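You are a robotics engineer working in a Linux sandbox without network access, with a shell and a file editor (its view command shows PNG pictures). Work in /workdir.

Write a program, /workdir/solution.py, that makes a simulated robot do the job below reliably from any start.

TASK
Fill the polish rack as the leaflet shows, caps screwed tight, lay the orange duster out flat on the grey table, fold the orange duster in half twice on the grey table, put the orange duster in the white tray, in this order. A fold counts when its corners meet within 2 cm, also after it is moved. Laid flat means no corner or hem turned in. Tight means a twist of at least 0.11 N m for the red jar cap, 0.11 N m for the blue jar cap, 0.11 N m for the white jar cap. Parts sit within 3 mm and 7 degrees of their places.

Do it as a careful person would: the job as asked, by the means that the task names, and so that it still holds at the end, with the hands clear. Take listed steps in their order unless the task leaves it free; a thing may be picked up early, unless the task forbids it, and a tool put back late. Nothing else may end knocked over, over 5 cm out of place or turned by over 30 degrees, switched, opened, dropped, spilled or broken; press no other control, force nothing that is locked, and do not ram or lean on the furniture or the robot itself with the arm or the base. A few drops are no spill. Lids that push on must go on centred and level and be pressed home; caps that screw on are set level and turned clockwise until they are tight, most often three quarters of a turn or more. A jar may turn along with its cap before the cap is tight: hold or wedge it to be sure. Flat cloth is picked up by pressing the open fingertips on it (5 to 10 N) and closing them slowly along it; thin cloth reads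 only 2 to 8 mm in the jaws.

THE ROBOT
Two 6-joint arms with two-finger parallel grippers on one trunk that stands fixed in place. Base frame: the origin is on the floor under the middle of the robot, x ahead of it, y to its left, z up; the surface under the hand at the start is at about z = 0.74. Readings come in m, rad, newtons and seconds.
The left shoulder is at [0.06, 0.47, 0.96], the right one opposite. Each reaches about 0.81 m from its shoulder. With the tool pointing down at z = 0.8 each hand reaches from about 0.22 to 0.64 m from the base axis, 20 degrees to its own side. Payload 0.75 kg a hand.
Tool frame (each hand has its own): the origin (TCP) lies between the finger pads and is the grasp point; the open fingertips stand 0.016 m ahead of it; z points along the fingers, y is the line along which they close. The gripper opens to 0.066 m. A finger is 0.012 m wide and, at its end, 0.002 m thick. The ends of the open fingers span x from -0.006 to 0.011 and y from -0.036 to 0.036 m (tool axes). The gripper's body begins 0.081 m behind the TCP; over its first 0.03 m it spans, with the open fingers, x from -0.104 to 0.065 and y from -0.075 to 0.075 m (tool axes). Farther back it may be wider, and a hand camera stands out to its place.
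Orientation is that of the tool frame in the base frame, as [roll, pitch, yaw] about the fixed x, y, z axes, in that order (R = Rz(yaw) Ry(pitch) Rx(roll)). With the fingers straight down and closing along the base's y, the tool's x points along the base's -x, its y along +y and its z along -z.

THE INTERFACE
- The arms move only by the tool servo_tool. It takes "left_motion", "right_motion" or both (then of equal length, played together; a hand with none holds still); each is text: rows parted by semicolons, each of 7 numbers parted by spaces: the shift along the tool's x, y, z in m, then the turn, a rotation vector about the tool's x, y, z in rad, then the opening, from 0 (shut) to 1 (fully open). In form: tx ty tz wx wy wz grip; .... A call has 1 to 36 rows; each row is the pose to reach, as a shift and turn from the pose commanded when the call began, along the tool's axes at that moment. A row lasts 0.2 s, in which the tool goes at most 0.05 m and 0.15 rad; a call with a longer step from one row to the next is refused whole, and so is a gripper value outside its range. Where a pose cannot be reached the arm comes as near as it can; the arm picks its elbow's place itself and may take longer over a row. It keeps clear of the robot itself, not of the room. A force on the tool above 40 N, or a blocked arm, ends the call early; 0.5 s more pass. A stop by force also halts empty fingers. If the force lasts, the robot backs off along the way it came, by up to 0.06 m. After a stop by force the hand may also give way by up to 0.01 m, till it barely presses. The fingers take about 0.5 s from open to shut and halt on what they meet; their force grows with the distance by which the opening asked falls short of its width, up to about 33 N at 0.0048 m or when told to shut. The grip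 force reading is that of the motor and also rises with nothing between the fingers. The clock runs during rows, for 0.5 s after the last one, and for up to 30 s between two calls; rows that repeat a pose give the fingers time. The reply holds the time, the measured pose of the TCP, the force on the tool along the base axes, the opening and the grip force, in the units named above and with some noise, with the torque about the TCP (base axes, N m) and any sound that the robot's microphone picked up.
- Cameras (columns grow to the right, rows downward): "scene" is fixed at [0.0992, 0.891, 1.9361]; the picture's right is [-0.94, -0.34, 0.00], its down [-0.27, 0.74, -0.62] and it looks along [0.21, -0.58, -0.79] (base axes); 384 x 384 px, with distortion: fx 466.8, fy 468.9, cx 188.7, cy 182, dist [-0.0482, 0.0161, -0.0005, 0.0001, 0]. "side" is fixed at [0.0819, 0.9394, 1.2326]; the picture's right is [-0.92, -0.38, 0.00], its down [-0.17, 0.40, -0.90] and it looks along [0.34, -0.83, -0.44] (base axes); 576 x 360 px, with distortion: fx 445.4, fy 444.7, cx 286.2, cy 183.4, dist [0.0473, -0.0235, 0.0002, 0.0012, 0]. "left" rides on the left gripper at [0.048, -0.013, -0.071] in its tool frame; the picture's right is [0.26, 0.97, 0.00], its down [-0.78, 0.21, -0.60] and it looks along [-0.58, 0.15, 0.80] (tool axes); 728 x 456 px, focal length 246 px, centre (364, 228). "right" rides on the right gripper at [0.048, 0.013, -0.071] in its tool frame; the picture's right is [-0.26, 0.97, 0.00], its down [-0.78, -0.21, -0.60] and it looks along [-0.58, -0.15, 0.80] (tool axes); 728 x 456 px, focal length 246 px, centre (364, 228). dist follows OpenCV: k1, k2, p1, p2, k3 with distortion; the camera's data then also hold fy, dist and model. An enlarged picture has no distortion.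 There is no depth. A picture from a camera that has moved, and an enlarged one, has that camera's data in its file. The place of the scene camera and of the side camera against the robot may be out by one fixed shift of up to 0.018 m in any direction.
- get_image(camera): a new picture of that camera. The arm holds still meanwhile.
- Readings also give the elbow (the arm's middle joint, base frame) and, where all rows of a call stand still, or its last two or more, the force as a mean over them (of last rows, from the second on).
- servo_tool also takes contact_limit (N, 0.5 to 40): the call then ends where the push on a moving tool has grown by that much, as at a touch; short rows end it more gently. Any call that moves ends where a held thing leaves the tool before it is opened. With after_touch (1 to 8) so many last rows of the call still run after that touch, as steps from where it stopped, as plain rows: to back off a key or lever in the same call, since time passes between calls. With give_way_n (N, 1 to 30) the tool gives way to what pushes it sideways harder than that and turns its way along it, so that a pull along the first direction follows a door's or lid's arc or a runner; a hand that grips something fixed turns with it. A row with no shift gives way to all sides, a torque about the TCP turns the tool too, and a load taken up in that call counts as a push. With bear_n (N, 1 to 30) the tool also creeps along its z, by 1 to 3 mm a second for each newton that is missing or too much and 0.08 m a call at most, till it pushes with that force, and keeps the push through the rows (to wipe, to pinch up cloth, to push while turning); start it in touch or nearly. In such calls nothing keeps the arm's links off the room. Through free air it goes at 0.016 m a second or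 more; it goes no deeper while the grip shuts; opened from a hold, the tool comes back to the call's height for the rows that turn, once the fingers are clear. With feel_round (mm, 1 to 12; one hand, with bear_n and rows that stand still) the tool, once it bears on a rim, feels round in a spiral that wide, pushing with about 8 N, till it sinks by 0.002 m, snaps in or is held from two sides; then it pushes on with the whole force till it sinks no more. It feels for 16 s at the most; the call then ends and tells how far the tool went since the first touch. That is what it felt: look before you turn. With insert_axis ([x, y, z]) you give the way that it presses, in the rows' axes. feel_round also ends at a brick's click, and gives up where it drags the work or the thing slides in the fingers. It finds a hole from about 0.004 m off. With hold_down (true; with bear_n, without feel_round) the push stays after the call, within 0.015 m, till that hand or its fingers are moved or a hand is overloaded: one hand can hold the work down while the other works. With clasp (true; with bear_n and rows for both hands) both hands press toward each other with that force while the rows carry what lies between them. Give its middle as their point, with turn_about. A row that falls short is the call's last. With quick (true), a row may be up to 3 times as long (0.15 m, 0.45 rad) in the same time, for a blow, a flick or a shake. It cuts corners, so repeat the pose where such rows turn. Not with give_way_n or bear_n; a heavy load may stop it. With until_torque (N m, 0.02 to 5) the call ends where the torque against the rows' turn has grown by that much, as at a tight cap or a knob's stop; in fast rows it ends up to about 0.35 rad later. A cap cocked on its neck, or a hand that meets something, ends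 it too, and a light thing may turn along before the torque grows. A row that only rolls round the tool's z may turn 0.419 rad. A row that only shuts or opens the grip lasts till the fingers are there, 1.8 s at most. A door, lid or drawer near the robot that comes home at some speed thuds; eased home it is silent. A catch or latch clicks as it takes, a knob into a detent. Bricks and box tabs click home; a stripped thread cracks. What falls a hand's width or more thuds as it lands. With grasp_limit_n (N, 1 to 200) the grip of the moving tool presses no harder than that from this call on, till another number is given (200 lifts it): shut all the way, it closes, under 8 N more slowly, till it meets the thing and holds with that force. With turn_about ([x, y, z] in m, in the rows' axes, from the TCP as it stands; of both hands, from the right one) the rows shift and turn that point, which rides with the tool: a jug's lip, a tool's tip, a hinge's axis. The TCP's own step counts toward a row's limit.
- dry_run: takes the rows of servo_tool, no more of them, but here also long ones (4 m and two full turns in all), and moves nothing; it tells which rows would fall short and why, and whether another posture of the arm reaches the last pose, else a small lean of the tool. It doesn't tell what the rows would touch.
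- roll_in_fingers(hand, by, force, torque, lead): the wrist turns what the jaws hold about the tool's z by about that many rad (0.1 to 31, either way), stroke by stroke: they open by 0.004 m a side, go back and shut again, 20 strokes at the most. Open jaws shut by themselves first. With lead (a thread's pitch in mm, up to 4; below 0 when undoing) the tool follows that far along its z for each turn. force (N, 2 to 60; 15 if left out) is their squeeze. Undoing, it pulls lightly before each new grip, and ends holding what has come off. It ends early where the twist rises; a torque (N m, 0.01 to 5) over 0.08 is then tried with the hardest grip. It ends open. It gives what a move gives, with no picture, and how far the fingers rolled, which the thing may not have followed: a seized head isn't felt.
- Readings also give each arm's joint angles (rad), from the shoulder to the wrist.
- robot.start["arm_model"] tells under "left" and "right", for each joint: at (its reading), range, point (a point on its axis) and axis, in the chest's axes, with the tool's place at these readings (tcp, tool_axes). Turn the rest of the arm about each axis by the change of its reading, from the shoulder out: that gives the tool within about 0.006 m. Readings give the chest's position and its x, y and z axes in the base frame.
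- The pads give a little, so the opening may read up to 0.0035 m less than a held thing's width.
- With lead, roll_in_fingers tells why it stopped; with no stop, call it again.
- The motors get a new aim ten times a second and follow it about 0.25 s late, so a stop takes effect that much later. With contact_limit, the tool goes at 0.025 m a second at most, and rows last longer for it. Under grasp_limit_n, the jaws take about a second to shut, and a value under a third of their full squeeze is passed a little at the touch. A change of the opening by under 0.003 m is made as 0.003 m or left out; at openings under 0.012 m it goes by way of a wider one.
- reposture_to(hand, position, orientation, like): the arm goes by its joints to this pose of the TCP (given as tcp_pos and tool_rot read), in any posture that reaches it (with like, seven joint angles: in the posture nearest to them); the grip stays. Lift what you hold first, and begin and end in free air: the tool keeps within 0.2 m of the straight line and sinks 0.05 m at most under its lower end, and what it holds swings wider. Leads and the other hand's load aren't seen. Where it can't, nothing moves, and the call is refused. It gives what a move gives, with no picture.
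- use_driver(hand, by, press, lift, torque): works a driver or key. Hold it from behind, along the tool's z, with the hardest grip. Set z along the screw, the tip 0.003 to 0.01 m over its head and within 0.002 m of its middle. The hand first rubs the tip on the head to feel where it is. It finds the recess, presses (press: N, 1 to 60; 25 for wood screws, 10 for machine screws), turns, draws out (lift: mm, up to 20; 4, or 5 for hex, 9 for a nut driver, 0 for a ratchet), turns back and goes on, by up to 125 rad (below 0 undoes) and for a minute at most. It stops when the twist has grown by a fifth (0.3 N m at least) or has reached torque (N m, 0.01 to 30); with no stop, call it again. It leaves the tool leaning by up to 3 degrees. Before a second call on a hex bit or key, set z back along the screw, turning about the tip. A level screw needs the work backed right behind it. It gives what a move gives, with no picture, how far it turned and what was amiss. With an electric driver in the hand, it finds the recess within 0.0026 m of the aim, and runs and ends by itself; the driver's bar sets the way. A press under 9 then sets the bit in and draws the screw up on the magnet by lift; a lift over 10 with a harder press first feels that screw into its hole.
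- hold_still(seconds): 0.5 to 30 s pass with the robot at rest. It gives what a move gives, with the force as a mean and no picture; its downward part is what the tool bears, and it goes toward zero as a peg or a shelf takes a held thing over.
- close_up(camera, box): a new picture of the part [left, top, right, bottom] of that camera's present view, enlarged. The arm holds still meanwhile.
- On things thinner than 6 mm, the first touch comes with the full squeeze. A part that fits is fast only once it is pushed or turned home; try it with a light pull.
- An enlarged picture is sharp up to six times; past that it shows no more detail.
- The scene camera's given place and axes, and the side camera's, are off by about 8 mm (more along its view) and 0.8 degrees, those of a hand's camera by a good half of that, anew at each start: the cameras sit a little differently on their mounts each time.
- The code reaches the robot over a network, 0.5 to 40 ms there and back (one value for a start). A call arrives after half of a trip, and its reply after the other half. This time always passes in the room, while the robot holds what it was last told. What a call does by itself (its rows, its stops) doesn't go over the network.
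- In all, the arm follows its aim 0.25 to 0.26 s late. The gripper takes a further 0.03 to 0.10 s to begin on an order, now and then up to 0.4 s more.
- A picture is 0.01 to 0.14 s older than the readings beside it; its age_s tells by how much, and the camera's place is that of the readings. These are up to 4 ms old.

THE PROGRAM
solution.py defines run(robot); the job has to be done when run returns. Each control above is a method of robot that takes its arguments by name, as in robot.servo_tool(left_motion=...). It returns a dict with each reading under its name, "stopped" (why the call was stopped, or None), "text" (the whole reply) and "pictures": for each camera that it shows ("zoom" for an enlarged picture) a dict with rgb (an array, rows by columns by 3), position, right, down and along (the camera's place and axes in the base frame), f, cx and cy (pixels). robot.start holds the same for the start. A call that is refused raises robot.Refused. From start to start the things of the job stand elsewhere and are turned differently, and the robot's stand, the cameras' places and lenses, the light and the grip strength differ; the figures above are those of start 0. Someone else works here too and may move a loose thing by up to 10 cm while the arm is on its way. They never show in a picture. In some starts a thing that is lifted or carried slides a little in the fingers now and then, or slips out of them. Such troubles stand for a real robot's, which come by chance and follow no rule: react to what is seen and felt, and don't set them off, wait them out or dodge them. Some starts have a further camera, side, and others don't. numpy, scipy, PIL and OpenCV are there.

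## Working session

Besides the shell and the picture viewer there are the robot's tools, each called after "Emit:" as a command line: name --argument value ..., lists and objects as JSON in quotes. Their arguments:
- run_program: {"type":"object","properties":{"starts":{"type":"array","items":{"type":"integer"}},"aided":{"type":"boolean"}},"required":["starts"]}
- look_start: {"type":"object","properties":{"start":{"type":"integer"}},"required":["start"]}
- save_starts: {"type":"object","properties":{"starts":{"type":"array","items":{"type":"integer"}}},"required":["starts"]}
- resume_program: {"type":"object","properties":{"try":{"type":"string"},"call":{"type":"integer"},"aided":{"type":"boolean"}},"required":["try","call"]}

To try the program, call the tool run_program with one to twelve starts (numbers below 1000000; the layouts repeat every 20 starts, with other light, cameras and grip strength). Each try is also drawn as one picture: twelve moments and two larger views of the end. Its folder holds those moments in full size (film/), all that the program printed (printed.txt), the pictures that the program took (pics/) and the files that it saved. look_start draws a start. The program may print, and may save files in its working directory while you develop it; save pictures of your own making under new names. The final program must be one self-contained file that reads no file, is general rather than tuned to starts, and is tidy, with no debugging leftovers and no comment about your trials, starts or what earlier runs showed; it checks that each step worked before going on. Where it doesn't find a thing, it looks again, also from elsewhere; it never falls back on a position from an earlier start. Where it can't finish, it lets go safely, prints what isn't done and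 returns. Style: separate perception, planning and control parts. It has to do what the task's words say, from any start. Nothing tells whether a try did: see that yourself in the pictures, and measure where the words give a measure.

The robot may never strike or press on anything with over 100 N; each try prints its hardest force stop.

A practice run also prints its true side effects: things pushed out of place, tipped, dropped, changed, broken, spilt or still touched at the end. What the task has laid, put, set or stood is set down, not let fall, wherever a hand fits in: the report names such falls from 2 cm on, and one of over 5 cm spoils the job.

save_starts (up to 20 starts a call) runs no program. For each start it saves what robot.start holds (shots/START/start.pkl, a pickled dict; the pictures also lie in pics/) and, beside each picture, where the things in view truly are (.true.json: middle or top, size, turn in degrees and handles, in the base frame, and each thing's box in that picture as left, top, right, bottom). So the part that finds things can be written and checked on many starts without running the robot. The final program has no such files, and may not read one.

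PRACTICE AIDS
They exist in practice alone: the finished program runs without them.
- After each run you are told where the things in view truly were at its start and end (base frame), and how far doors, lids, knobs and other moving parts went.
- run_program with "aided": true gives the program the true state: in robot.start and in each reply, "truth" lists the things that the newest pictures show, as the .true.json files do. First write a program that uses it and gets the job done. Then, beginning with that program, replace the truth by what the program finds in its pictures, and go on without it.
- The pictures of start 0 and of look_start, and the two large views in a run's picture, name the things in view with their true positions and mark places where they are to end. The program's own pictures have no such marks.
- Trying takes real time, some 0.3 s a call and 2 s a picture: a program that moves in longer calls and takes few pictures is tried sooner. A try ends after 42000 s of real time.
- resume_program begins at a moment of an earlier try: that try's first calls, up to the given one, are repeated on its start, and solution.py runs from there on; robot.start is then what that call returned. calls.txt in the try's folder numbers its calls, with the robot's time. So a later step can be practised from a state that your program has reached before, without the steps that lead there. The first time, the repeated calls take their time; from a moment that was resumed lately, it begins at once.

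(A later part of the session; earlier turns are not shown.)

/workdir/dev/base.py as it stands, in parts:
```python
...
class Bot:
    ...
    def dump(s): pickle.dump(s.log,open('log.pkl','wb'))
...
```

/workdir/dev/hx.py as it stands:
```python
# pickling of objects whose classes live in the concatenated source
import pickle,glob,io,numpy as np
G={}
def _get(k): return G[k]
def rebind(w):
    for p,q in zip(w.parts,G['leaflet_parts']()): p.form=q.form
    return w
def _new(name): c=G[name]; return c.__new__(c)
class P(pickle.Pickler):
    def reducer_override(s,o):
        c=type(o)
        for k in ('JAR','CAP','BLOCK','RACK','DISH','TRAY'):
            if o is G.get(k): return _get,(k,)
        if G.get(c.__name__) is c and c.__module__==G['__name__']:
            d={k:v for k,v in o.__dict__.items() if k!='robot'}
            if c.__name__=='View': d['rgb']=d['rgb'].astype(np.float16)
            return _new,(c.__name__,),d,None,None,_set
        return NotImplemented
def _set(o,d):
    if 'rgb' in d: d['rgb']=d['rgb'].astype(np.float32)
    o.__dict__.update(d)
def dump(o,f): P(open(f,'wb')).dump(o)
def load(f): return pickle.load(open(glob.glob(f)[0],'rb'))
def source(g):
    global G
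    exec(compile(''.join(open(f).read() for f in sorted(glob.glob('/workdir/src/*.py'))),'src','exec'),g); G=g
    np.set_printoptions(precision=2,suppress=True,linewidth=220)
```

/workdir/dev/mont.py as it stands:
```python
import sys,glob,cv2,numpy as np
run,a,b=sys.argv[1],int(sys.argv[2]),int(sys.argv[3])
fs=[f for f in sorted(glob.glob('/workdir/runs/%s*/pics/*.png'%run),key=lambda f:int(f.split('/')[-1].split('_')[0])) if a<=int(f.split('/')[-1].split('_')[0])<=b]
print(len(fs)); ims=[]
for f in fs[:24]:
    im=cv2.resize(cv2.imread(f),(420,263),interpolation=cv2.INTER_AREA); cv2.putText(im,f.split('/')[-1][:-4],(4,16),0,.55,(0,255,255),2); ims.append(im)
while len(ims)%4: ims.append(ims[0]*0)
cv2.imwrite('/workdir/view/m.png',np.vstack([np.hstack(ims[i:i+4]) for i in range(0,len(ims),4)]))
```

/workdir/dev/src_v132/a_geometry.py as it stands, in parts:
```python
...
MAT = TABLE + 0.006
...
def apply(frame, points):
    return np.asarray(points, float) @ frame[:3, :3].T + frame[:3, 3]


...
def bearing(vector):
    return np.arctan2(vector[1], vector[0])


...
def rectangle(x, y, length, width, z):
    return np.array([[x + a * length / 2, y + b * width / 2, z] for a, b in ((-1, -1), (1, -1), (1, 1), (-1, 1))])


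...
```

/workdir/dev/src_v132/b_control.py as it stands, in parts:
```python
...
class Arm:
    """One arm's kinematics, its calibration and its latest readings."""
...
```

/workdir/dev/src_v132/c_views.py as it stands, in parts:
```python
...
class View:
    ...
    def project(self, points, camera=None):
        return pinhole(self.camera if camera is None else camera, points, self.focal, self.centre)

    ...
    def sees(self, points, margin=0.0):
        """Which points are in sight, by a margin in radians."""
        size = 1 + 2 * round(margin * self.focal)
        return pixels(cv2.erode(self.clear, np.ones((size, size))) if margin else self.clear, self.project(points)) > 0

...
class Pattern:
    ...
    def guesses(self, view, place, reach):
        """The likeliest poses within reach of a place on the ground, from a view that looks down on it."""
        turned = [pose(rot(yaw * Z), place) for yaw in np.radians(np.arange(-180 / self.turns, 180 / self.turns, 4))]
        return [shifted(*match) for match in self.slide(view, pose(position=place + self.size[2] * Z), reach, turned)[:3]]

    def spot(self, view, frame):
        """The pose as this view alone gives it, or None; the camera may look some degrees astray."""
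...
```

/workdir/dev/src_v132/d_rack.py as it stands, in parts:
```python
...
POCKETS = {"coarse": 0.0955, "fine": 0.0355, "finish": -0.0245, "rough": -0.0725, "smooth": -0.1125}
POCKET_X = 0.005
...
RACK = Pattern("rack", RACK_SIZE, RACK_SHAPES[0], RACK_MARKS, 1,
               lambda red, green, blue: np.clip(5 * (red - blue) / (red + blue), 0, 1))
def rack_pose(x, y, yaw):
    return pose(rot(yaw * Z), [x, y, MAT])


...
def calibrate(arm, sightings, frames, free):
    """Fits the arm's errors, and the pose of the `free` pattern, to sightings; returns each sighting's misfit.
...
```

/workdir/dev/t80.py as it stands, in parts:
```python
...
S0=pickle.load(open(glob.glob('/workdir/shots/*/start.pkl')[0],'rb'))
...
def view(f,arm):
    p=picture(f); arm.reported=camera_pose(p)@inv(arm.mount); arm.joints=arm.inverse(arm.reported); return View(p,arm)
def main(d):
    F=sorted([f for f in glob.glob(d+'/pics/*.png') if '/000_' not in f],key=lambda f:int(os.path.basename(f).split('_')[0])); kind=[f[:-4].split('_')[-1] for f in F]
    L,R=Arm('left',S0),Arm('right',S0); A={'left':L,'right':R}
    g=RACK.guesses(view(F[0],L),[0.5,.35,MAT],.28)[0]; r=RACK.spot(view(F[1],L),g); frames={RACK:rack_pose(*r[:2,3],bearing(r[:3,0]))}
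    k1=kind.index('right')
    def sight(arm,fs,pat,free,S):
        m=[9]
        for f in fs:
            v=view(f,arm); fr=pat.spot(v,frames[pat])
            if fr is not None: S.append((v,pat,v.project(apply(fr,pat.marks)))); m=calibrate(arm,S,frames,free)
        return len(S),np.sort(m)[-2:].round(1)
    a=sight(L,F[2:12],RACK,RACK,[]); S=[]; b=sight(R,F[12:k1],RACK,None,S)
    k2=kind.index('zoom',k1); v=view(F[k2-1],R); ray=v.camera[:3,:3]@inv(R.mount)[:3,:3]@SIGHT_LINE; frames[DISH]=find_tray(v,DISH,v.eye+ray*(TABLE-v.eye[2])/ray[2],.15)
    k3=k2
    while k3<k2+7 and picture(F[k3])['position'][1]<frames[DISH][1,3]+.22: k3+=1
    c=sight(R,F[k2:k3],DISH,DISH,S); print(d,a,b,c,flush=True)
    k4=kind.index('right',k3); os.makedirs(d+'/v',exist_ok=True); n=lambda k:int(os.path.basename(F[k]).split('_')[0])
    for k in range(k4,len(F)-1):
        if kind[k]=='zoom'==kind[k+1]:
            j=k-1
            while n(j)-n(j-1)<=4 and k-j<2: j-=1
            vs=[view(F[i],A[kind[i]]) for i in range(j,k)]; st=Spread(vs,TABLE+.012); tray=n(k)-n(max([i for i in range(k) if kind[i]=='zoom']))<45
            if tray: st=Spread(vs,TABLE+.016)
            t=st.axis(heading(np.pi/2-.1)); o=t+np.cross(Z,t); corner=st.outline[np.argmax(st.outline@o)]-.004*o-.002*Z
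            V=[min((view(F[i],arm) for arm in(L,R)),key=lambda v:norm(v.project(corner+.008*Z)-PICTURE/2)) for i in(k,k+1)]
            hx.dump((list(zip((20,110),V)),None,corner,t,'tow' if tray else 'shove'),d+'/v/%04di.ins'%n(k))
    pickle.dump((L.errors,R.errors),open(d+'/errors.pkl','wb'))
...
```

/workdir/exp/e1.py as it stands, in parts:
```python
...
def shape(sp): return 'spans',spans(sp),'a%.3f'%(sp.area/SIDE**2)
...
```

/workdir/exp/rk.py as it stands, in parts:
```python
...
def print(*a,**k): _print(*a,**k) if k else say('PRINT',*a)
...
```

```bash
cd /workdir && python3 - <<'E'
import cv2,numpy as np
fs=['427_zoom','444_zoom','452_zoom','457_left','458_zoom','460_left']
ims=[cv2.imread('runs/132_start670/pics/%s.png'%f) for f in fs]
ims=[cv2.putText(cv2.resize(i,(728,456)),f,(4,18),0,.6,(0,255,255),2) for i,f in zip(ims,fs)]
cv2.imwrite('view/m.png',np.vstack([np.hstack(ims[i:i+2]) for i in (0,2,4)]))
E
cat dev/h8.py; ls dev/hand dev/h*.py; cat dev/h2.py
```

```text
from h3 import *
P8=leaflet_parts(); out=[]
def seat(rack,p): return rack@pose(position=[POCKET_X,POCKETS[p.pocket],RACK_FLOOR+(JAR.size[2]-CAP_TIGHT if p.form is CAP else 0)])
for s,ep in episodes():
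    d=glob.glob('/workdir/runs/%s_start%s'%(126 if int(s)>600 else 111 if int(s)>=540 else 100,s))[0]
    H=first_guess(ep); c=ep[1][1].rgb[290:310,345:365].mean((0,1)); k=7 if c[0]>c[1] else 6; p=P8[k]; last=ep[-1][1]
    F=last.tool@H; rack=rack_pose(*F[:2,3],wrap(bearing(F[:3,0]),np.pi))@pose(position=[-POCKET_X,-POCKETS[p.pocket],0])
    cont=[apply(seat(np.eye(4),q),q.form.points) for q in P8[:k]]
    w=[v for c,v in ep if c=='wide'][-1]; w.hide(apply(w.tool@H,BLOCK.points)); r1=refit_rack(w,rack,cont)
    fs=[f for f in sorted(glob.glob(d+'/v/0*.pkl')) if int(f[-8:-4])>last.n][:2]; w2,z2=map(hx.load,fs)
    r2=refit_rack(w2,r1 if r1 is not None else rack,cont)
    if r1 is None or r2 is None or z2.focal<260: print(s,'skip',r1 is None,r2 is None); continue
    out.append((s,k,last,seat(r1,p),z2,seat(r2,p)))
hx.dump(out,'/workdir/dev/seated.pkl')
dev/h1.py
dev/h10.py
dev/h11.py
dev/h12.py
dev/h13.py
dev/h2.py
dev/h3.py
dev/h4.py
dev/h5.py
dev/h6.py
dev/h7.py
dev/h8.py
dev/h9.py
dev/harness.py
dev/hx.py

dev/hand:
100_start520.pkl
100_start521.pkl
100_start522.pkl
100_start523.pkl
100_start524.pkl
100_start526.pkl
100_start529.pkl
100_start531.pkl
100_start533.pkl
100_start535.pkl
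100_start538.pkl
100_start539.pkl
111_start540.pkl
111_start543.pkl
111_start545.pkl
111_start547.pkl
111_start548.pkl
111_start550.pkl
111_start552.pkl
111_start554.pkl
111_start556.pkl
111_start557.pkl
111_start559.pkl
126_start632.pkl
126_start633.pkl
126_start634.pkl
126_start635.pkl
126_start636.pkl
126_start637.pkl
126_start638.pkl
126_start639.pkl
126_start640.pkl
126_start641.pkl
126_start644.pkl
126_start650.pkl
import sys; sys.path.insert(0,'/workdir/dev')
from t80 import *
d='/workdir/runs/127_start658'
L,rack=hx.load(d+'/left.pkl')
def V(n,op=.0165):
    L.opening=op; return view(glob.glob(d+'/pics/%d_*.png'%n)[0],L)
parts=leaflet_parts()
def seat(rack,p): return rack@pose(position=[POCKET_X,POCKETS[p.pocket],RACK_FLOOR+(JAR.size[2]-CAP_TIGHT if p.form is CAP else 0)])
cont=[apply(seat(np.eye(4),p),p.form.points) for p in parts[:6]]
def fl(F): return '%s y%.1f t%.1f'%((F[:3,3]*1000).round(1),np.degrees(bearing(F[:3,0])),np.degrees(angle_between(F[:3,2],Z)))
print(fl(rack), L.errors.round(3))
ims=[]
def draw(v,items):
    im=np.clip(v.rgb*1.6,0,255).astype(np.uint8).copy()
    for sh,F,c in items:
        p,_=sh.edges(apply(inv(F),v.eye))
        for q in v.project(apply(F,p)): cv2.circle(im,tuple(int(x) for x in np.clip(q,-1e4,1e4)),1,c,-1)
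    ims.append(im)
g=[g for c,g in grips_on(BLOCK)][0]
held=inv(g.tool)
for n in (432,436,437,443,444,456):
    v=V(n)
    if n in(437,444):
        v.hide(apply(v.tool@held,BLOCK.points)); r=refit_rack(v,rack,cont); rack=r; print(n,'rack',fl(r),'miss',fl(inv(seat(r,parts[6]))@v.tool@held)); 
        draw(v,[(RACK.shape,rack,(0,255,255))])
    else:
        f=fit_in_hand(v,BLOCK,v.tool@held); held=inv(v.tool)@f.frame; print(n,'tool',fl(v.tool),'held',fl(held),round(f.visible,2),round(f.matched,2))
        draw(v,[(BLOCK.shape,f.frame,(255,0,0)),(RACK.shape,rack,(0,255,255))])
cv2.imwrite('view/m.png',np.vstack([np.hstack(ims[i:i+2]) for i in (0,2,4)])[...,::-1])
```

View /workdir/view/m.png

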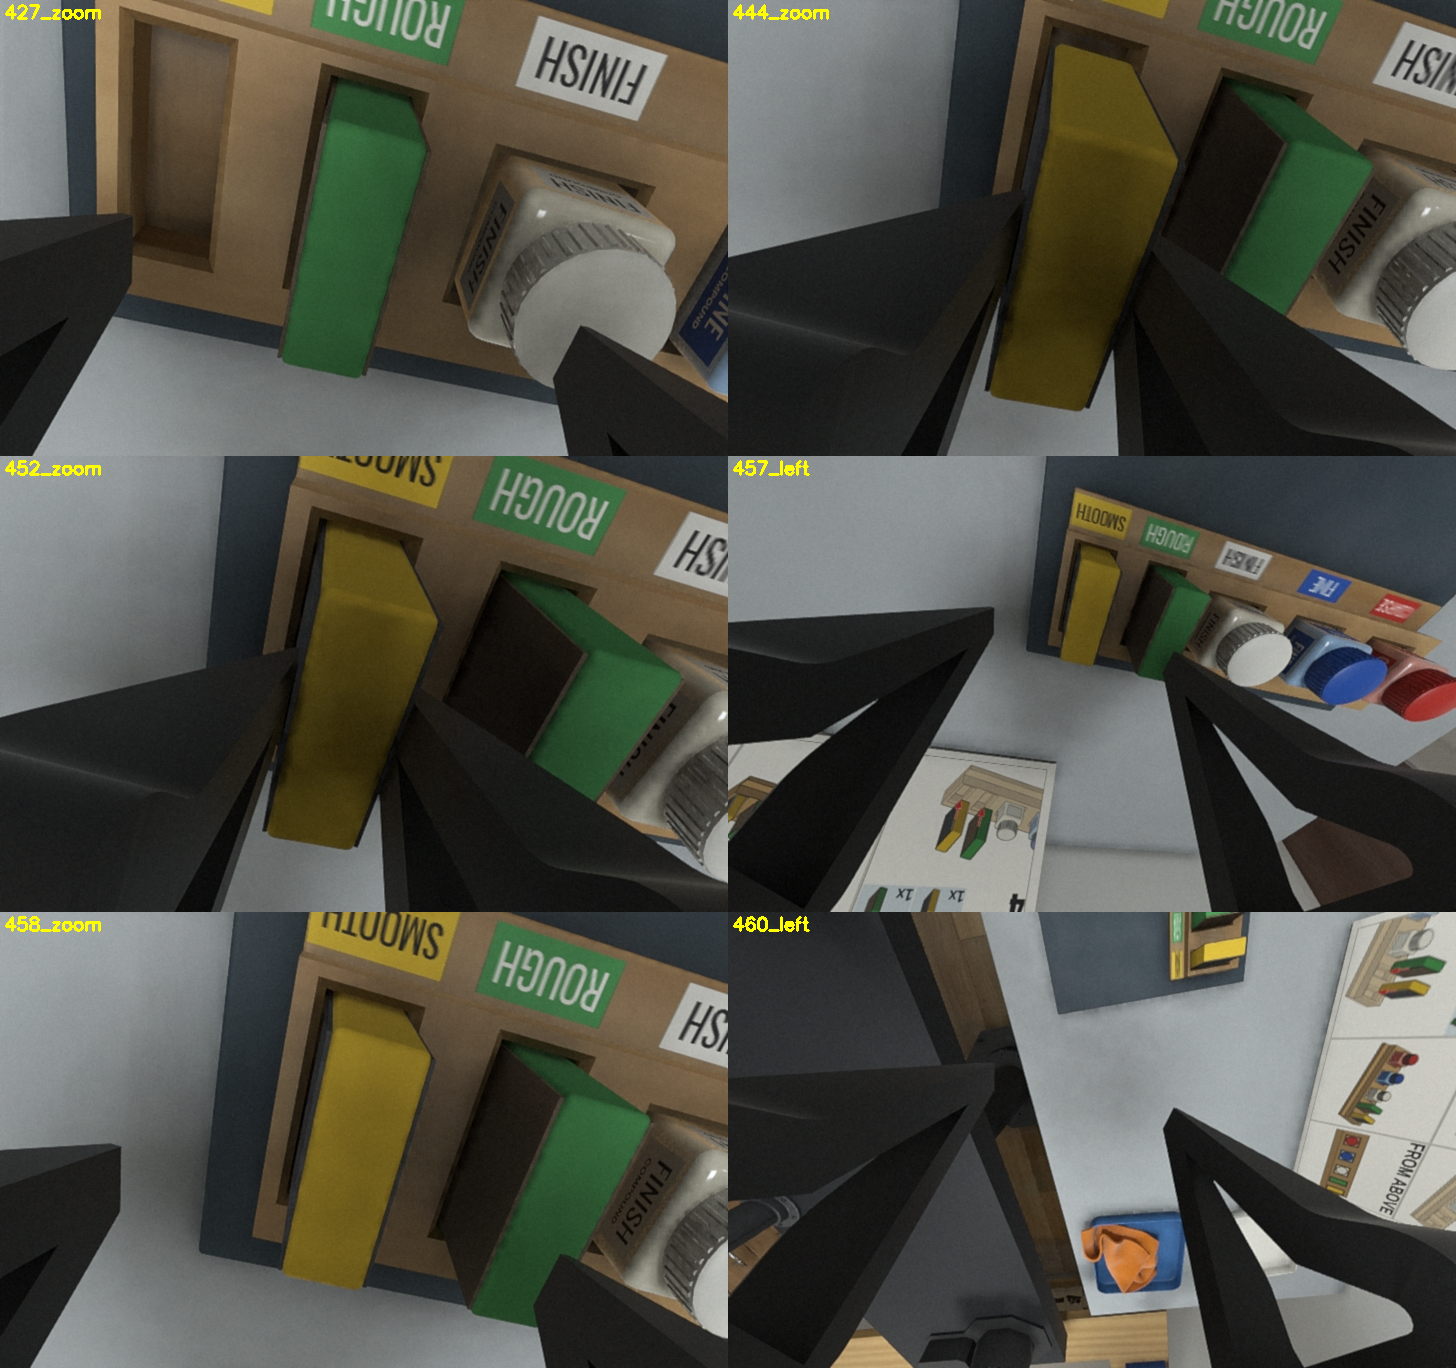

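```bash
cd /workdir && cat > dev/h14.py <<'E'
from t80 import *
d='/workdir/runs/132_start670'
F=sorted([f for f in glob.glob(d+'/pics/*.png') if '/000_' not in f],key=lambda f:int(os.path.basename(f).split('_')[0])); n=lambda f:int(os.path.basename(f).split('_')[0])
L=Arm('left',S0)
g=RACK.guesses(view(F[0],L),[0.5,.35,MAT],.28)[0]; r=RACK.spot(view(F[1],L),g); frames={RACK:rack_pose(*r[:2,3],bearing(r[:3,0]))}; S=[]
for f in F[2:12]:
    v=view(f,L); fr=RACK.spot(v,frames[RACK])
    if fr is not None: S.append((v,RACK,v.project(apply(fr,RACK.marks)))); calibrate(L,S,frames,RACK)
rack=frames[RACK]; hx.dump((L,rack),d+'/left.pkl'); c=apply(rack,[POCKET_X,POCKETS['smooth']+.01,.04]); ims=[]
for f in F:
    if n(f)>458 and f.endswith('left.png'):
        v=view(f,L)
        if v.sees(c+rectangle(0,0,.05,.05,0)).all():
            p=v.project(c[None])[0]; q=v.focal*.06/((c-v.eye)@v.camera[:3,2]); im=cv2.getRectSubPix(cv2.imread(f),(int(2*q),)*2,tuple(map(float,p)))
            ims.append(cv2.putText(cv2.resize(im,(170,170),interpolation=cv2.INTER_CUBIC),str(n(f)),(3,14),0,.5,(0,255,255),1))
for f in sorted(glob.glob(d+'/film/*.png'))[5:]:
    im=cv2.imread(f); s=im.shape[0]/200; ims.append(cv2.putText(cv2.resize(im[int(98*s):int(132*s),int(42*s):int(76*s)],(170,170),interpolation=cv2.INTER_CUBIC),f[-9:-4],(3,14),0,.5,(0,255,255),1))
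print(len(ims))
while len(ims)%9: ims.append(ims[0]*0)
cv2.imwrite('/workdir/view/m.png',np.vstack([np.hstack(ims[i:i+9]) for i in range(0,len(ims),9)]))
E
cd dev && python3 h14.py
```

```text
34
```

View /workdir/view/m.png

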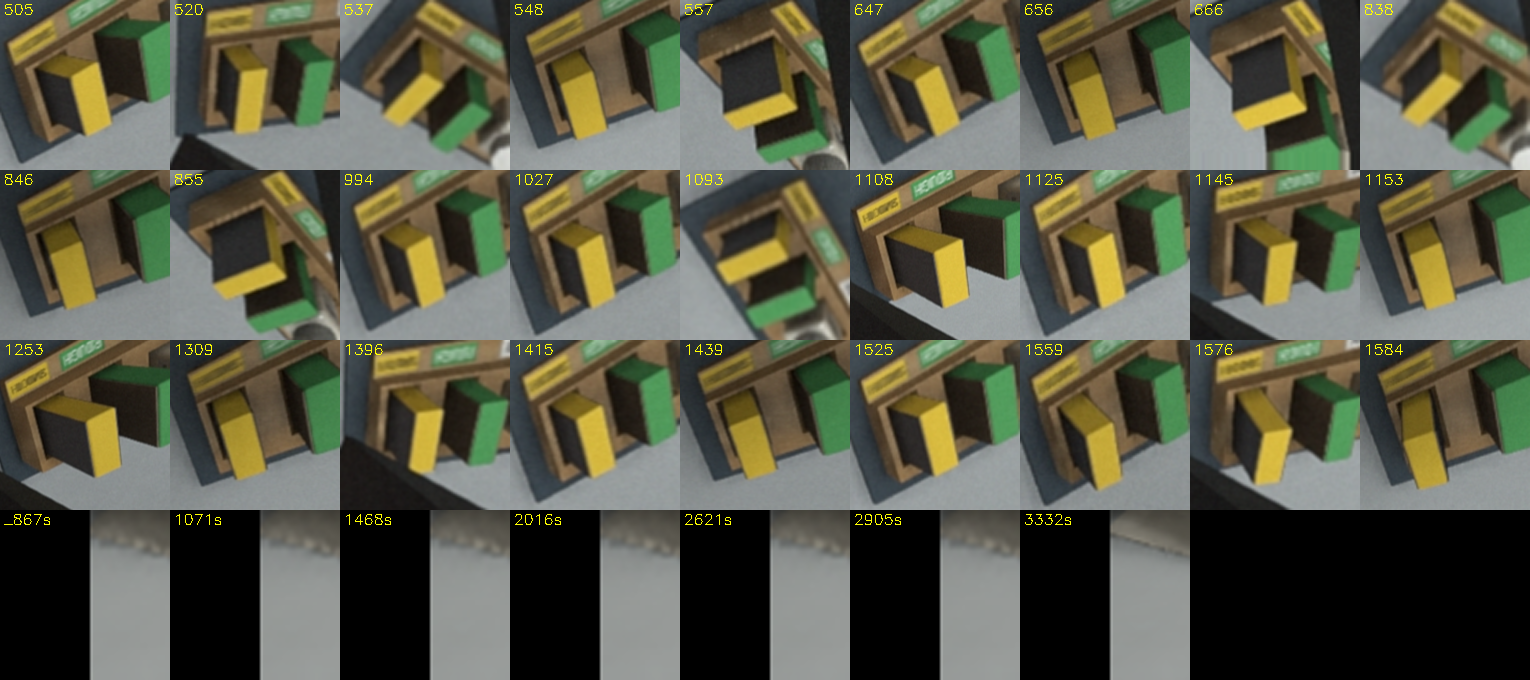

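```bash
cd /workdir && python3 dev/mont.py 132_start670 1500 1580; cat src/i_ways.py; cat src/i_hands.py
```

```text
12
# The jaws pinch and lay the first fold askew, which leaves the upper half a little to the left, as the second fold needs it.
RIDGE_WIDTH, RIDGE_SKEW, RIDGE_TWIST = 0.046, 0.17, 0.25
# The pinch for the second fold is this far from the far hem.
END_WIDTH, END_INSET = 0.054, 0.05
PINCH_WIDTH = 0.042
SCOOP_TILT = 0.75
# The hands' way when they lay the duster down, as distance to go and height: its lower hem is dragged out first.
DRAW = [(0.275, 0.235), (0.235, 0.215), (0.19, 0.19), (0.15, 0.15), (0.11, 0.11), (0.075, 0.075), (0.04, 0.04), (0.0, 0.016)]
# The same for the duster that hangs from its middle line, with the hands' lean.
DRAW_DOUBLED = [(0.2, 0.146, 0.21), (0.16, 0.124, 0.32), (0.11, 0.096, 0.42), (0.07, 0.071, 0.56), (0.035, 0.043, 0.7), (0.0, 0.016, 0.7)]
# The way of the folded duster's crease over the tray, as distance before the tray's middle and height.
TOW = [(0.14, 0.08), (0.09, 0.085), (0.05, 0.085), (0.015, 0.075), (-0.018, 0.055), (-0.051, 0.024)]


def line_legs(front, starts):
    """Lifts the duster in one hand, then lays it down in a line that runs away from the robot."""
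    (arm, start), = starts.items()
    tip, yaw = tip_of(start), yaw_of(start)

    def over(x, z):
        place = front + [x + 0.01, arm.sense * (0.08 - 0.55 * x), z]
        return place, easy_yaw(arm, yaw, place), UPRIGHT

    return [{arm: [(at_height(tip, TABLE + z), easy_yaw(arm, yaw, tip), UPRIGHT) for z in (0.2, 0.38)] + [over(0.03, 0.38)]},
            {arm: [over(*step) for step in ((0.05, 0.3), (0.1, 0.22), (0.15, 0.14), (0.21, 0.07), (0.26, 0.035))]}]


def hem_legs(front, length, offset, starts):
    """Lifts the duster by a hem and draws the hands `length` apart, then lays it down toward the robot.

    The hands are `offset` to the left of the hem's middle.
    """
    left, right = map(tip_of, starts.values())
    span, middle = left - right, (left + right) / 2
    turn, height = wrap(np.pi / 2 - bearing(span)), 0.29 if abs(offset) < 0.01 else 0.33

    def waypoint(arm, centre, share=1.0, landing=0.0):
        yaw, toward = yaw_of(starts[arm]), arm.sense * heading(bearing(span) + share * turn)
        twist = wrap(np.pi / 2 - yaw - turn, np.pi) + 0.2 * arm.sense
        gap = norm(span) + min(1, 3 * share) * max(0, length - norm(span))
        lean = (0.35 * share + 4 * max(0, 0.21 - gap)) * toward + landing * (0.65 * heading(0.2 * arm.sense) - 0.35 * toward)
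        return centre - gap / 2 * toward, yaw + share * turn + (share + landing) / 2 * twist, lean

    end = front + [0.014, offset, 0]
    run = min(within_reach(arm, waypoint(arm, end + [0.3, 0, height])[0])[0] for arm in starts) - end[0]
    rise = end + [run, 0, height] - middle
    lift = [(middle + rise * [share ** 2, share ** 2, np.sin(share * np.pi / 2)], share) for share in np.arange(1, 8) / 7]
    draw = [(end + [x * run / 0.3, 0, z], 1, min(1, 1.15 - 4 * x)) for x, z in DRAW]
    return [{arm: [waypoint(arm, *step) for step in leg] for arm in starts} for leg in (lift, draw)]


def ridge_legs(end, starts):
    """Lifts the duster by its middle line, then lays both halves down with that line at `end`."""
    left, right = map(tip_of, starts.values())

    def waypoint(arm, x, z, lean):
        yaw = yaw_of(starts[arm]) + wrap(np.pi / 2 - yaw_of(starts[arm]), np.pi) + RIDGE_TWIST
        return end + [x, -arm.sense * norm(left - right) / 2, z], yaw, lean * X + 0.3 * arm.sense * Y

    return [{arm: [(at_height(tip_of(start), TABLE + z), yaw_of(start), lean_of(start)) for z in (0.03, 0.11, 0.15)]
             + [waypoint(arm, 0.2, 0.16, 0.21)] for arm, start in starts.items()},
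            {arm: [waypoint(arm, *step) for step in DRAW_DOUBLED] for arm in starts}]


def end_legs(way, back, corner, onward, starts):
    """Lifts the end of the duster that lies along `way` and draws it `back`, then takes it over to the other end's corner."""
    (arm, start), = starts.items()
    tip, yaw, lean = tip_of(start), yaw_of(start), lean_of(start)
    end = at_height(corner + (END_INSET + 0.004) * np.cross(Z, onward) - 0.048 * onward, TABLE + 0.022)
    turn = wrap(bearing(onward) - bearing(way))

    def waypoint(share):
        rise = 0.1 * (np.sin(np.pi * share) if share < 0.5 else 2 * np.sqrt(share * (1 - share)))
        return (1 - share) * (tip - back) + share * end + rise * Z, yaw + share * turn, (1 - share) * lean - share * 0.6 * onward

    return [{arm: [(tip + step, yaw, lean) for step in (0.04 * Z, 0.065 * Z - 0.4 * back, 0.08 * Z - back + 0.03 * way)]},
            {arm: [waypoint(share) for share in (0.3, 0.45, 0.6, 0.7, 0.8, 0.9, 0.96)]}, {arm: [waypoint(1)]}]


def shove_legs(turn, end, starts):
    """Turns the fingertips where they press, while they begin to slide to a point."""
    (arm, start), = starts.items()
    tip, yaw = at_height(tip_of(start), end[2]), yaw_of(start)
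    return [{arm: [(tip + share ** 2 * (end - tip), yaw + turn * min(1, 1.8 * share), UPRIGHT) for share in np.arange(1, 8) / 7]}]


def tow_legs(tray, trail, starts):
    """Lifts the folded duster's crease and draws it over the tray's left wall, so that the duster never hangs."""
    (arm, start), = starts.items()
    tip, yaw = at_height(tip_of(start), TABLE), yaw_of(start)
    back = square_to(tray, Y)
    lane, turn = at_height(tray[:3, 3] - 0.01 * np.cross(Z, back), TABLE), wrap(bearing(back) - bearing(trail))
    return [{arm: [(tip + 0.04 * Z, yaw, SCOOP_TILT * trail)]
             + [(lane + y * back + z * Z, yaw + turn, SCOOP_TILT * back) for y, z in TOW if y < (tip - lane) @ back]}]


def hem_pinches(arms, spread, boxes):
    """Pairs of places on the crumpled duster that the hands can pinch, the best first.

    Each comes as the hands' options, how far apart to draw them, and how far left of the hem's middle they then are.
    """
    found = []
    for (merit, handles, length), sense in itertools.product(spread.handle_pairs()[:8], (1, -1)):
        span = sense * (handles[0][0] - handles[1][0])
        turn, own = abs(wrap(np.pi / 2 - bearing(span))), dict(zip(arms, handles[::sense]))
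        tips = {arm: inner - PINCH_WIDTH / 2 * inward for arm, (inner, inward, _) in own.items()}
        with contextlib.suppress(Setback):
            if turn < 1.8:
                options = {arm: pinch_stances(arm, *own[arm], PINCH_WIDTH, boxes + fences(arm, tips), (0, 0.15)) for arm in arms}
                cost = sum(min(cost for cost, _ in stances) for stances in options.values())
                offset = 0 if length else sense * max(0, 0.225 - norm(span)) / 2
                found.append((merit * np.exp(-0.2 * cost - 0.08 * turn), options, length, offset))
    return [plan[1:] for plan in sorted(found, key=lambda plan: -plan[0])]


# The hand as boxes in the tool's frame: the rail, the camera, the bracket, the wrist and the fingers' roots.
HAND = np.array([[[-40, -78, -125], [40, 78, -81]], [[30, -30, -110], [66, 30, -65]], [[-112, -35, -180], [-30, 35, -95]],
                 [[-45, -45, -260], [45, 45, -125]], [[-16, -55, -81], [16, 55, -30]]]) / 1000
HAND_SKIN = np.array([low + (high - low) * [a, b, c] for low, high in HAND for a in np.linspace(0, 1, 4)
                      for b in np.linspace(0, 1, 4) for c in (0, 0.5, 1) if {0, 1} & {a, b}])
LEANS = 0.08 * np.array([[a, b, 0] for a in range(-14, 15) for b in range(-14, 15) if np.hypot(a, b) <= 14])
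UPRIGHT = np.zeros(3)
STAND = (pose(), (0.35, 1.3, 0.855))


def tip_of(frame):
    return apply(frame, FINGERTIP * Z)


def yaw_of(frame):
    return bearing(-turning(frame[:3, 2], -Z) @ frame[:3, 0])


def lean_of(frame):
    """A level vector that points the way the fingers lean and is as long as the lean's angle."""
    return unit(frame[:3, 2] * [1, 1, 0]) * angle_between(frame[:3, 2], -Z)


def at_tip(tip, yaw, lean):
    """The pose with the fingertips at a point, or a stack of such poses for a stack of leans."""
    turn = Rotation.from_rotvec(np.cross(lean, Z)).as_matrix() @ downward(yaw)
    return pose(turn, tip - FINGERTIP * turn[..., 2])


def within_reach(arm, point):
    """The point, or else the nearest one that the arm can hold its fingertips at."""
    outward = (point - arm.shoulder) * [1, 1, 0]
    return point - unit(outward) * max(0, norm(outward) - np.interp(point[2], [TABLE, TABLE + 0.2, TABLE + 0.4], [0.67, 0.75, 0.71]))


def easy_yaw(arm, yaw, point):
    """The yaw nearest to the given one that leaves the wrist plenty of roll at a point."""
    return arm.bearing_to(point) + np.clip(wrap(yaw - arm.bearing_to(point)), -1.7, 1.7)


def usable(arm, frames, boxes):
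    """Which poses are in reach, with the wrist well bent and the hand clear of the robot's stand, the table and the boxes."""
    good = arm.reaches(frames, 0.08, 2.6) & (arm.solve(frames)[:, 4] > 0.3)
    skin = HAND_SKIN @ frames[good, :3, :3].swapaxes(1, 2) + frames[good, None, :3, 3]
    good[good] = (skin[..., 2].min(axis=1) > TABLE + 0.004) & (clearance(skin, [STAND, *boxes]) > 0.005)
    return good


def low_vantage(arm, target, azimuth, boxes, lowest=0.4):
    """A pose from which the camera looks at a point from one side, from as low as it can; None if there is none."""
    eye, in_sight = arm.true_mount(arm.errors)[:3, 3], sight_test(arm)
    leans = LEANS[norm(LEANS) < 0.5]
    turns = np.vstack([at_tip(Z, azimuth + np.pi + swing, leans)[:, :3, :3] for swing in (0, -0.2, 0.2)])
    turns = turns[np.argsort(turns[:, 2, 2], kind="stable")]
    for elevation, distance in itertools.product(np.arange(lowest, 0.8, 0.1), (0.21, 0.17, 0.26)):
        place = target + distance * (np.cos(elevation) * heading(azimuth) + np.sin(elevation) * Z)
        frames = pose(turns, place - turns @ eye)
        for frame in frames[usable(arm, frames, boxes) & arm.reaches(frames) & arm.reaches(shifted(frames, 0.06 * Z))]:
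            fingers = apply(frame, hand_points(FULL_OPENING))
            if (fingers[:, 2].min() > TABLE + 0.02 and clearance(fingers, boxes) > 0.012
                    and in_sight(frame, target + rounded_box(0.04, 0.04, 0.025, 0.002)).all()):
                return frame
    return None


def fences(arm, tips):
    """As boxes, the space that is nearer to the other hand's fingertips than to this one's."""
    spans = [(tip, at_height(tip - tips[arm], 0)) for other, tip in tips.items() if other is not arm]
    return [(pose(rot(bearing(span) * Z), at_height(tip, 0)), (norm(span) + 0.012, 2, 2)) for tip, span in spans]


def plan_way(arm, start, waypoints, obstacles):
    """The cost and joint route of the smoothest way through close waypoints, leaning as nearly as wished."""
    costs, routes, former = np.zeros(1), arm.solve(start)[None, None], np.zeros((1, 3))
    for (tip, yaw, lean), boxes in zip(waypoints, obstacles):
        extras = LEANS[norm(lean + LEANS) < 1.2]
        frames = at_tip(within_reach(arm, tip), yaw, lean + extras)
        good = usable(arm, frames, boxes)
        if not good.any():
            return np.inf, None
        joints, extras = arm.solve(frames[good]), extras[good]
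        steps = np.abs(joints[:, None, 3:] - routes[:, -1, 3:])
        totals = costs + 4 * norm(extras[:, None] - former) ** 2 + 0.5 * steps[..., 0] ** 2 + 20 * np.maximum(steps.max(axis=2) - 0.6, 0) ** 2
        costs = totals.min(axis=1) + (5 if tip[2] < TABLE + 0.05 else 1) * norm(extras) ** 2 + 4 * np.maximum(0.55 - joints[:, 4], 0) ** 2
        routes, former = np.hstack([routes[totals.argmin(axis=1)], joints[:, None]]), extras
    return costs.min(), routes[costs.argmin(), 1:]


def plan_ways(starts, ways, boxes):
    """Each arm's cost and joint route from its starting pose through its waypoints, with the hands in step and apart.

    A waypoint is a place for the fingertips, a yaw and the lean that is wished there.
    """
    table = np.array([[np.hstack(waypoint) for waypoint in [(tip_of(start), yaw_of(start), lean_of(start)), *ways[arm]]]
                      for arm, start in starts.items()])
    table[..., 3] = np.unwrap(table[..., 3])
    steps = np.diff(table, axis=1)
    counts = np.maximum(norm(steps[..., :3]) / 0.045, norm(steps[..., 3:]) / 0.3).max(axis=0).astype(int) + 1
    progress = np.concatenate([k + np.arange(1, count + 1) / count for k, count in enumerate(counts)])
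    table = interp1d(np.arange(len(counts) + 1), table, axis=1)(progress)
    tips = [dict(zip(starts, places)) for places in table[..., :3].swapaxes(0, 1)]
    return {arm: plan_way(arm, starts[arm], [(row[:3], row[3], row[4:]) for row in rows], [boxes + fences(arm, now) for now in tips])
            for arm, rows in zip(starts, table)}


def pinch_stances(arm, inner, inward, slack, width, boxes, tilts=(0.0,), motion=pose()):
    """The cost and pose of the best pinch with the hand either way round.

    One fingertip is at `inner` and the other outward of it, give or take `slack`. A tilt makes the fingers point inward.
    The hand must be able to come from above, and to make the given motion afterwards.
    """
    leans, slopes = np.array(list(itertools.product(np.arange(-0.6, 0.95, 0.1), tilts))).T
    found = {}
    for stray, half in itertools.product(np.unique(np.linspace(-slack, slack, 9)), (-np.pi / 2, np.pi / 2)):
        closing = heading(bearing(inward) + stray)
        tip, yaw = inner - width / 2 * closing, bearing(closing) + half
        frames = at_tip(tip, yaw, np.outer(leans, heading(yaw)) + np.outer(slopes, closing))
        good = usable(arm, frames, boxes) & arm.reaches(motion @ frames) & arm.reaches(shifted(frames, 0.06 * Z))
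        if good.any() and clearance([inner, inner - width * closing], boxes) > 0.014:
            costs = 0.6 * stray ** 2 + 0.5 * leans ** 2 + 2 * np.abs(slopes - tilts[0]) + 0.03 * arm.solve(frames)[:, 5] ** 2
            found.setdefault(half, []).extend(zip(costs[good], frames[good]))
    if not found:
        raise Setback(f"the {arm.side} hand cannot pinch at {np.round(inner, 2)}")
    return [min(options, key=lambda option: option[0]) for options in found.values()]


def choose_hold(options, legs_from, boxes):
    """Picks one of each arm's (cost, pose) options, counting in the legs of waypoints that the hands have to go from there."""
    best = {}
    for k in range(max(map(len, options.values()))):
        choice = {arm: own[k % len(own)] for arm, own in options.items()}
        starts = {arm: frame for arm, (_, frame) in choice.items()}
        ways = {arm: [waypoint for leg in legs_from(starts) for waypoint in leg[arm]] for arm in starts}
        for arm, (cost, _) in plan_ways(starts, ways, boxes).items():
            if choice[arm][0] + 0.2 * cost < best.get(arm, (10.0,))[0]:
                best[arm] = choice[arm][0] + 0.2 * cost, starts[arm]
    if len(best) < len(options):
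        raise Setback("no hold would let the hands go their way")
    return {arm: best[arm][1] for arm in options}
```

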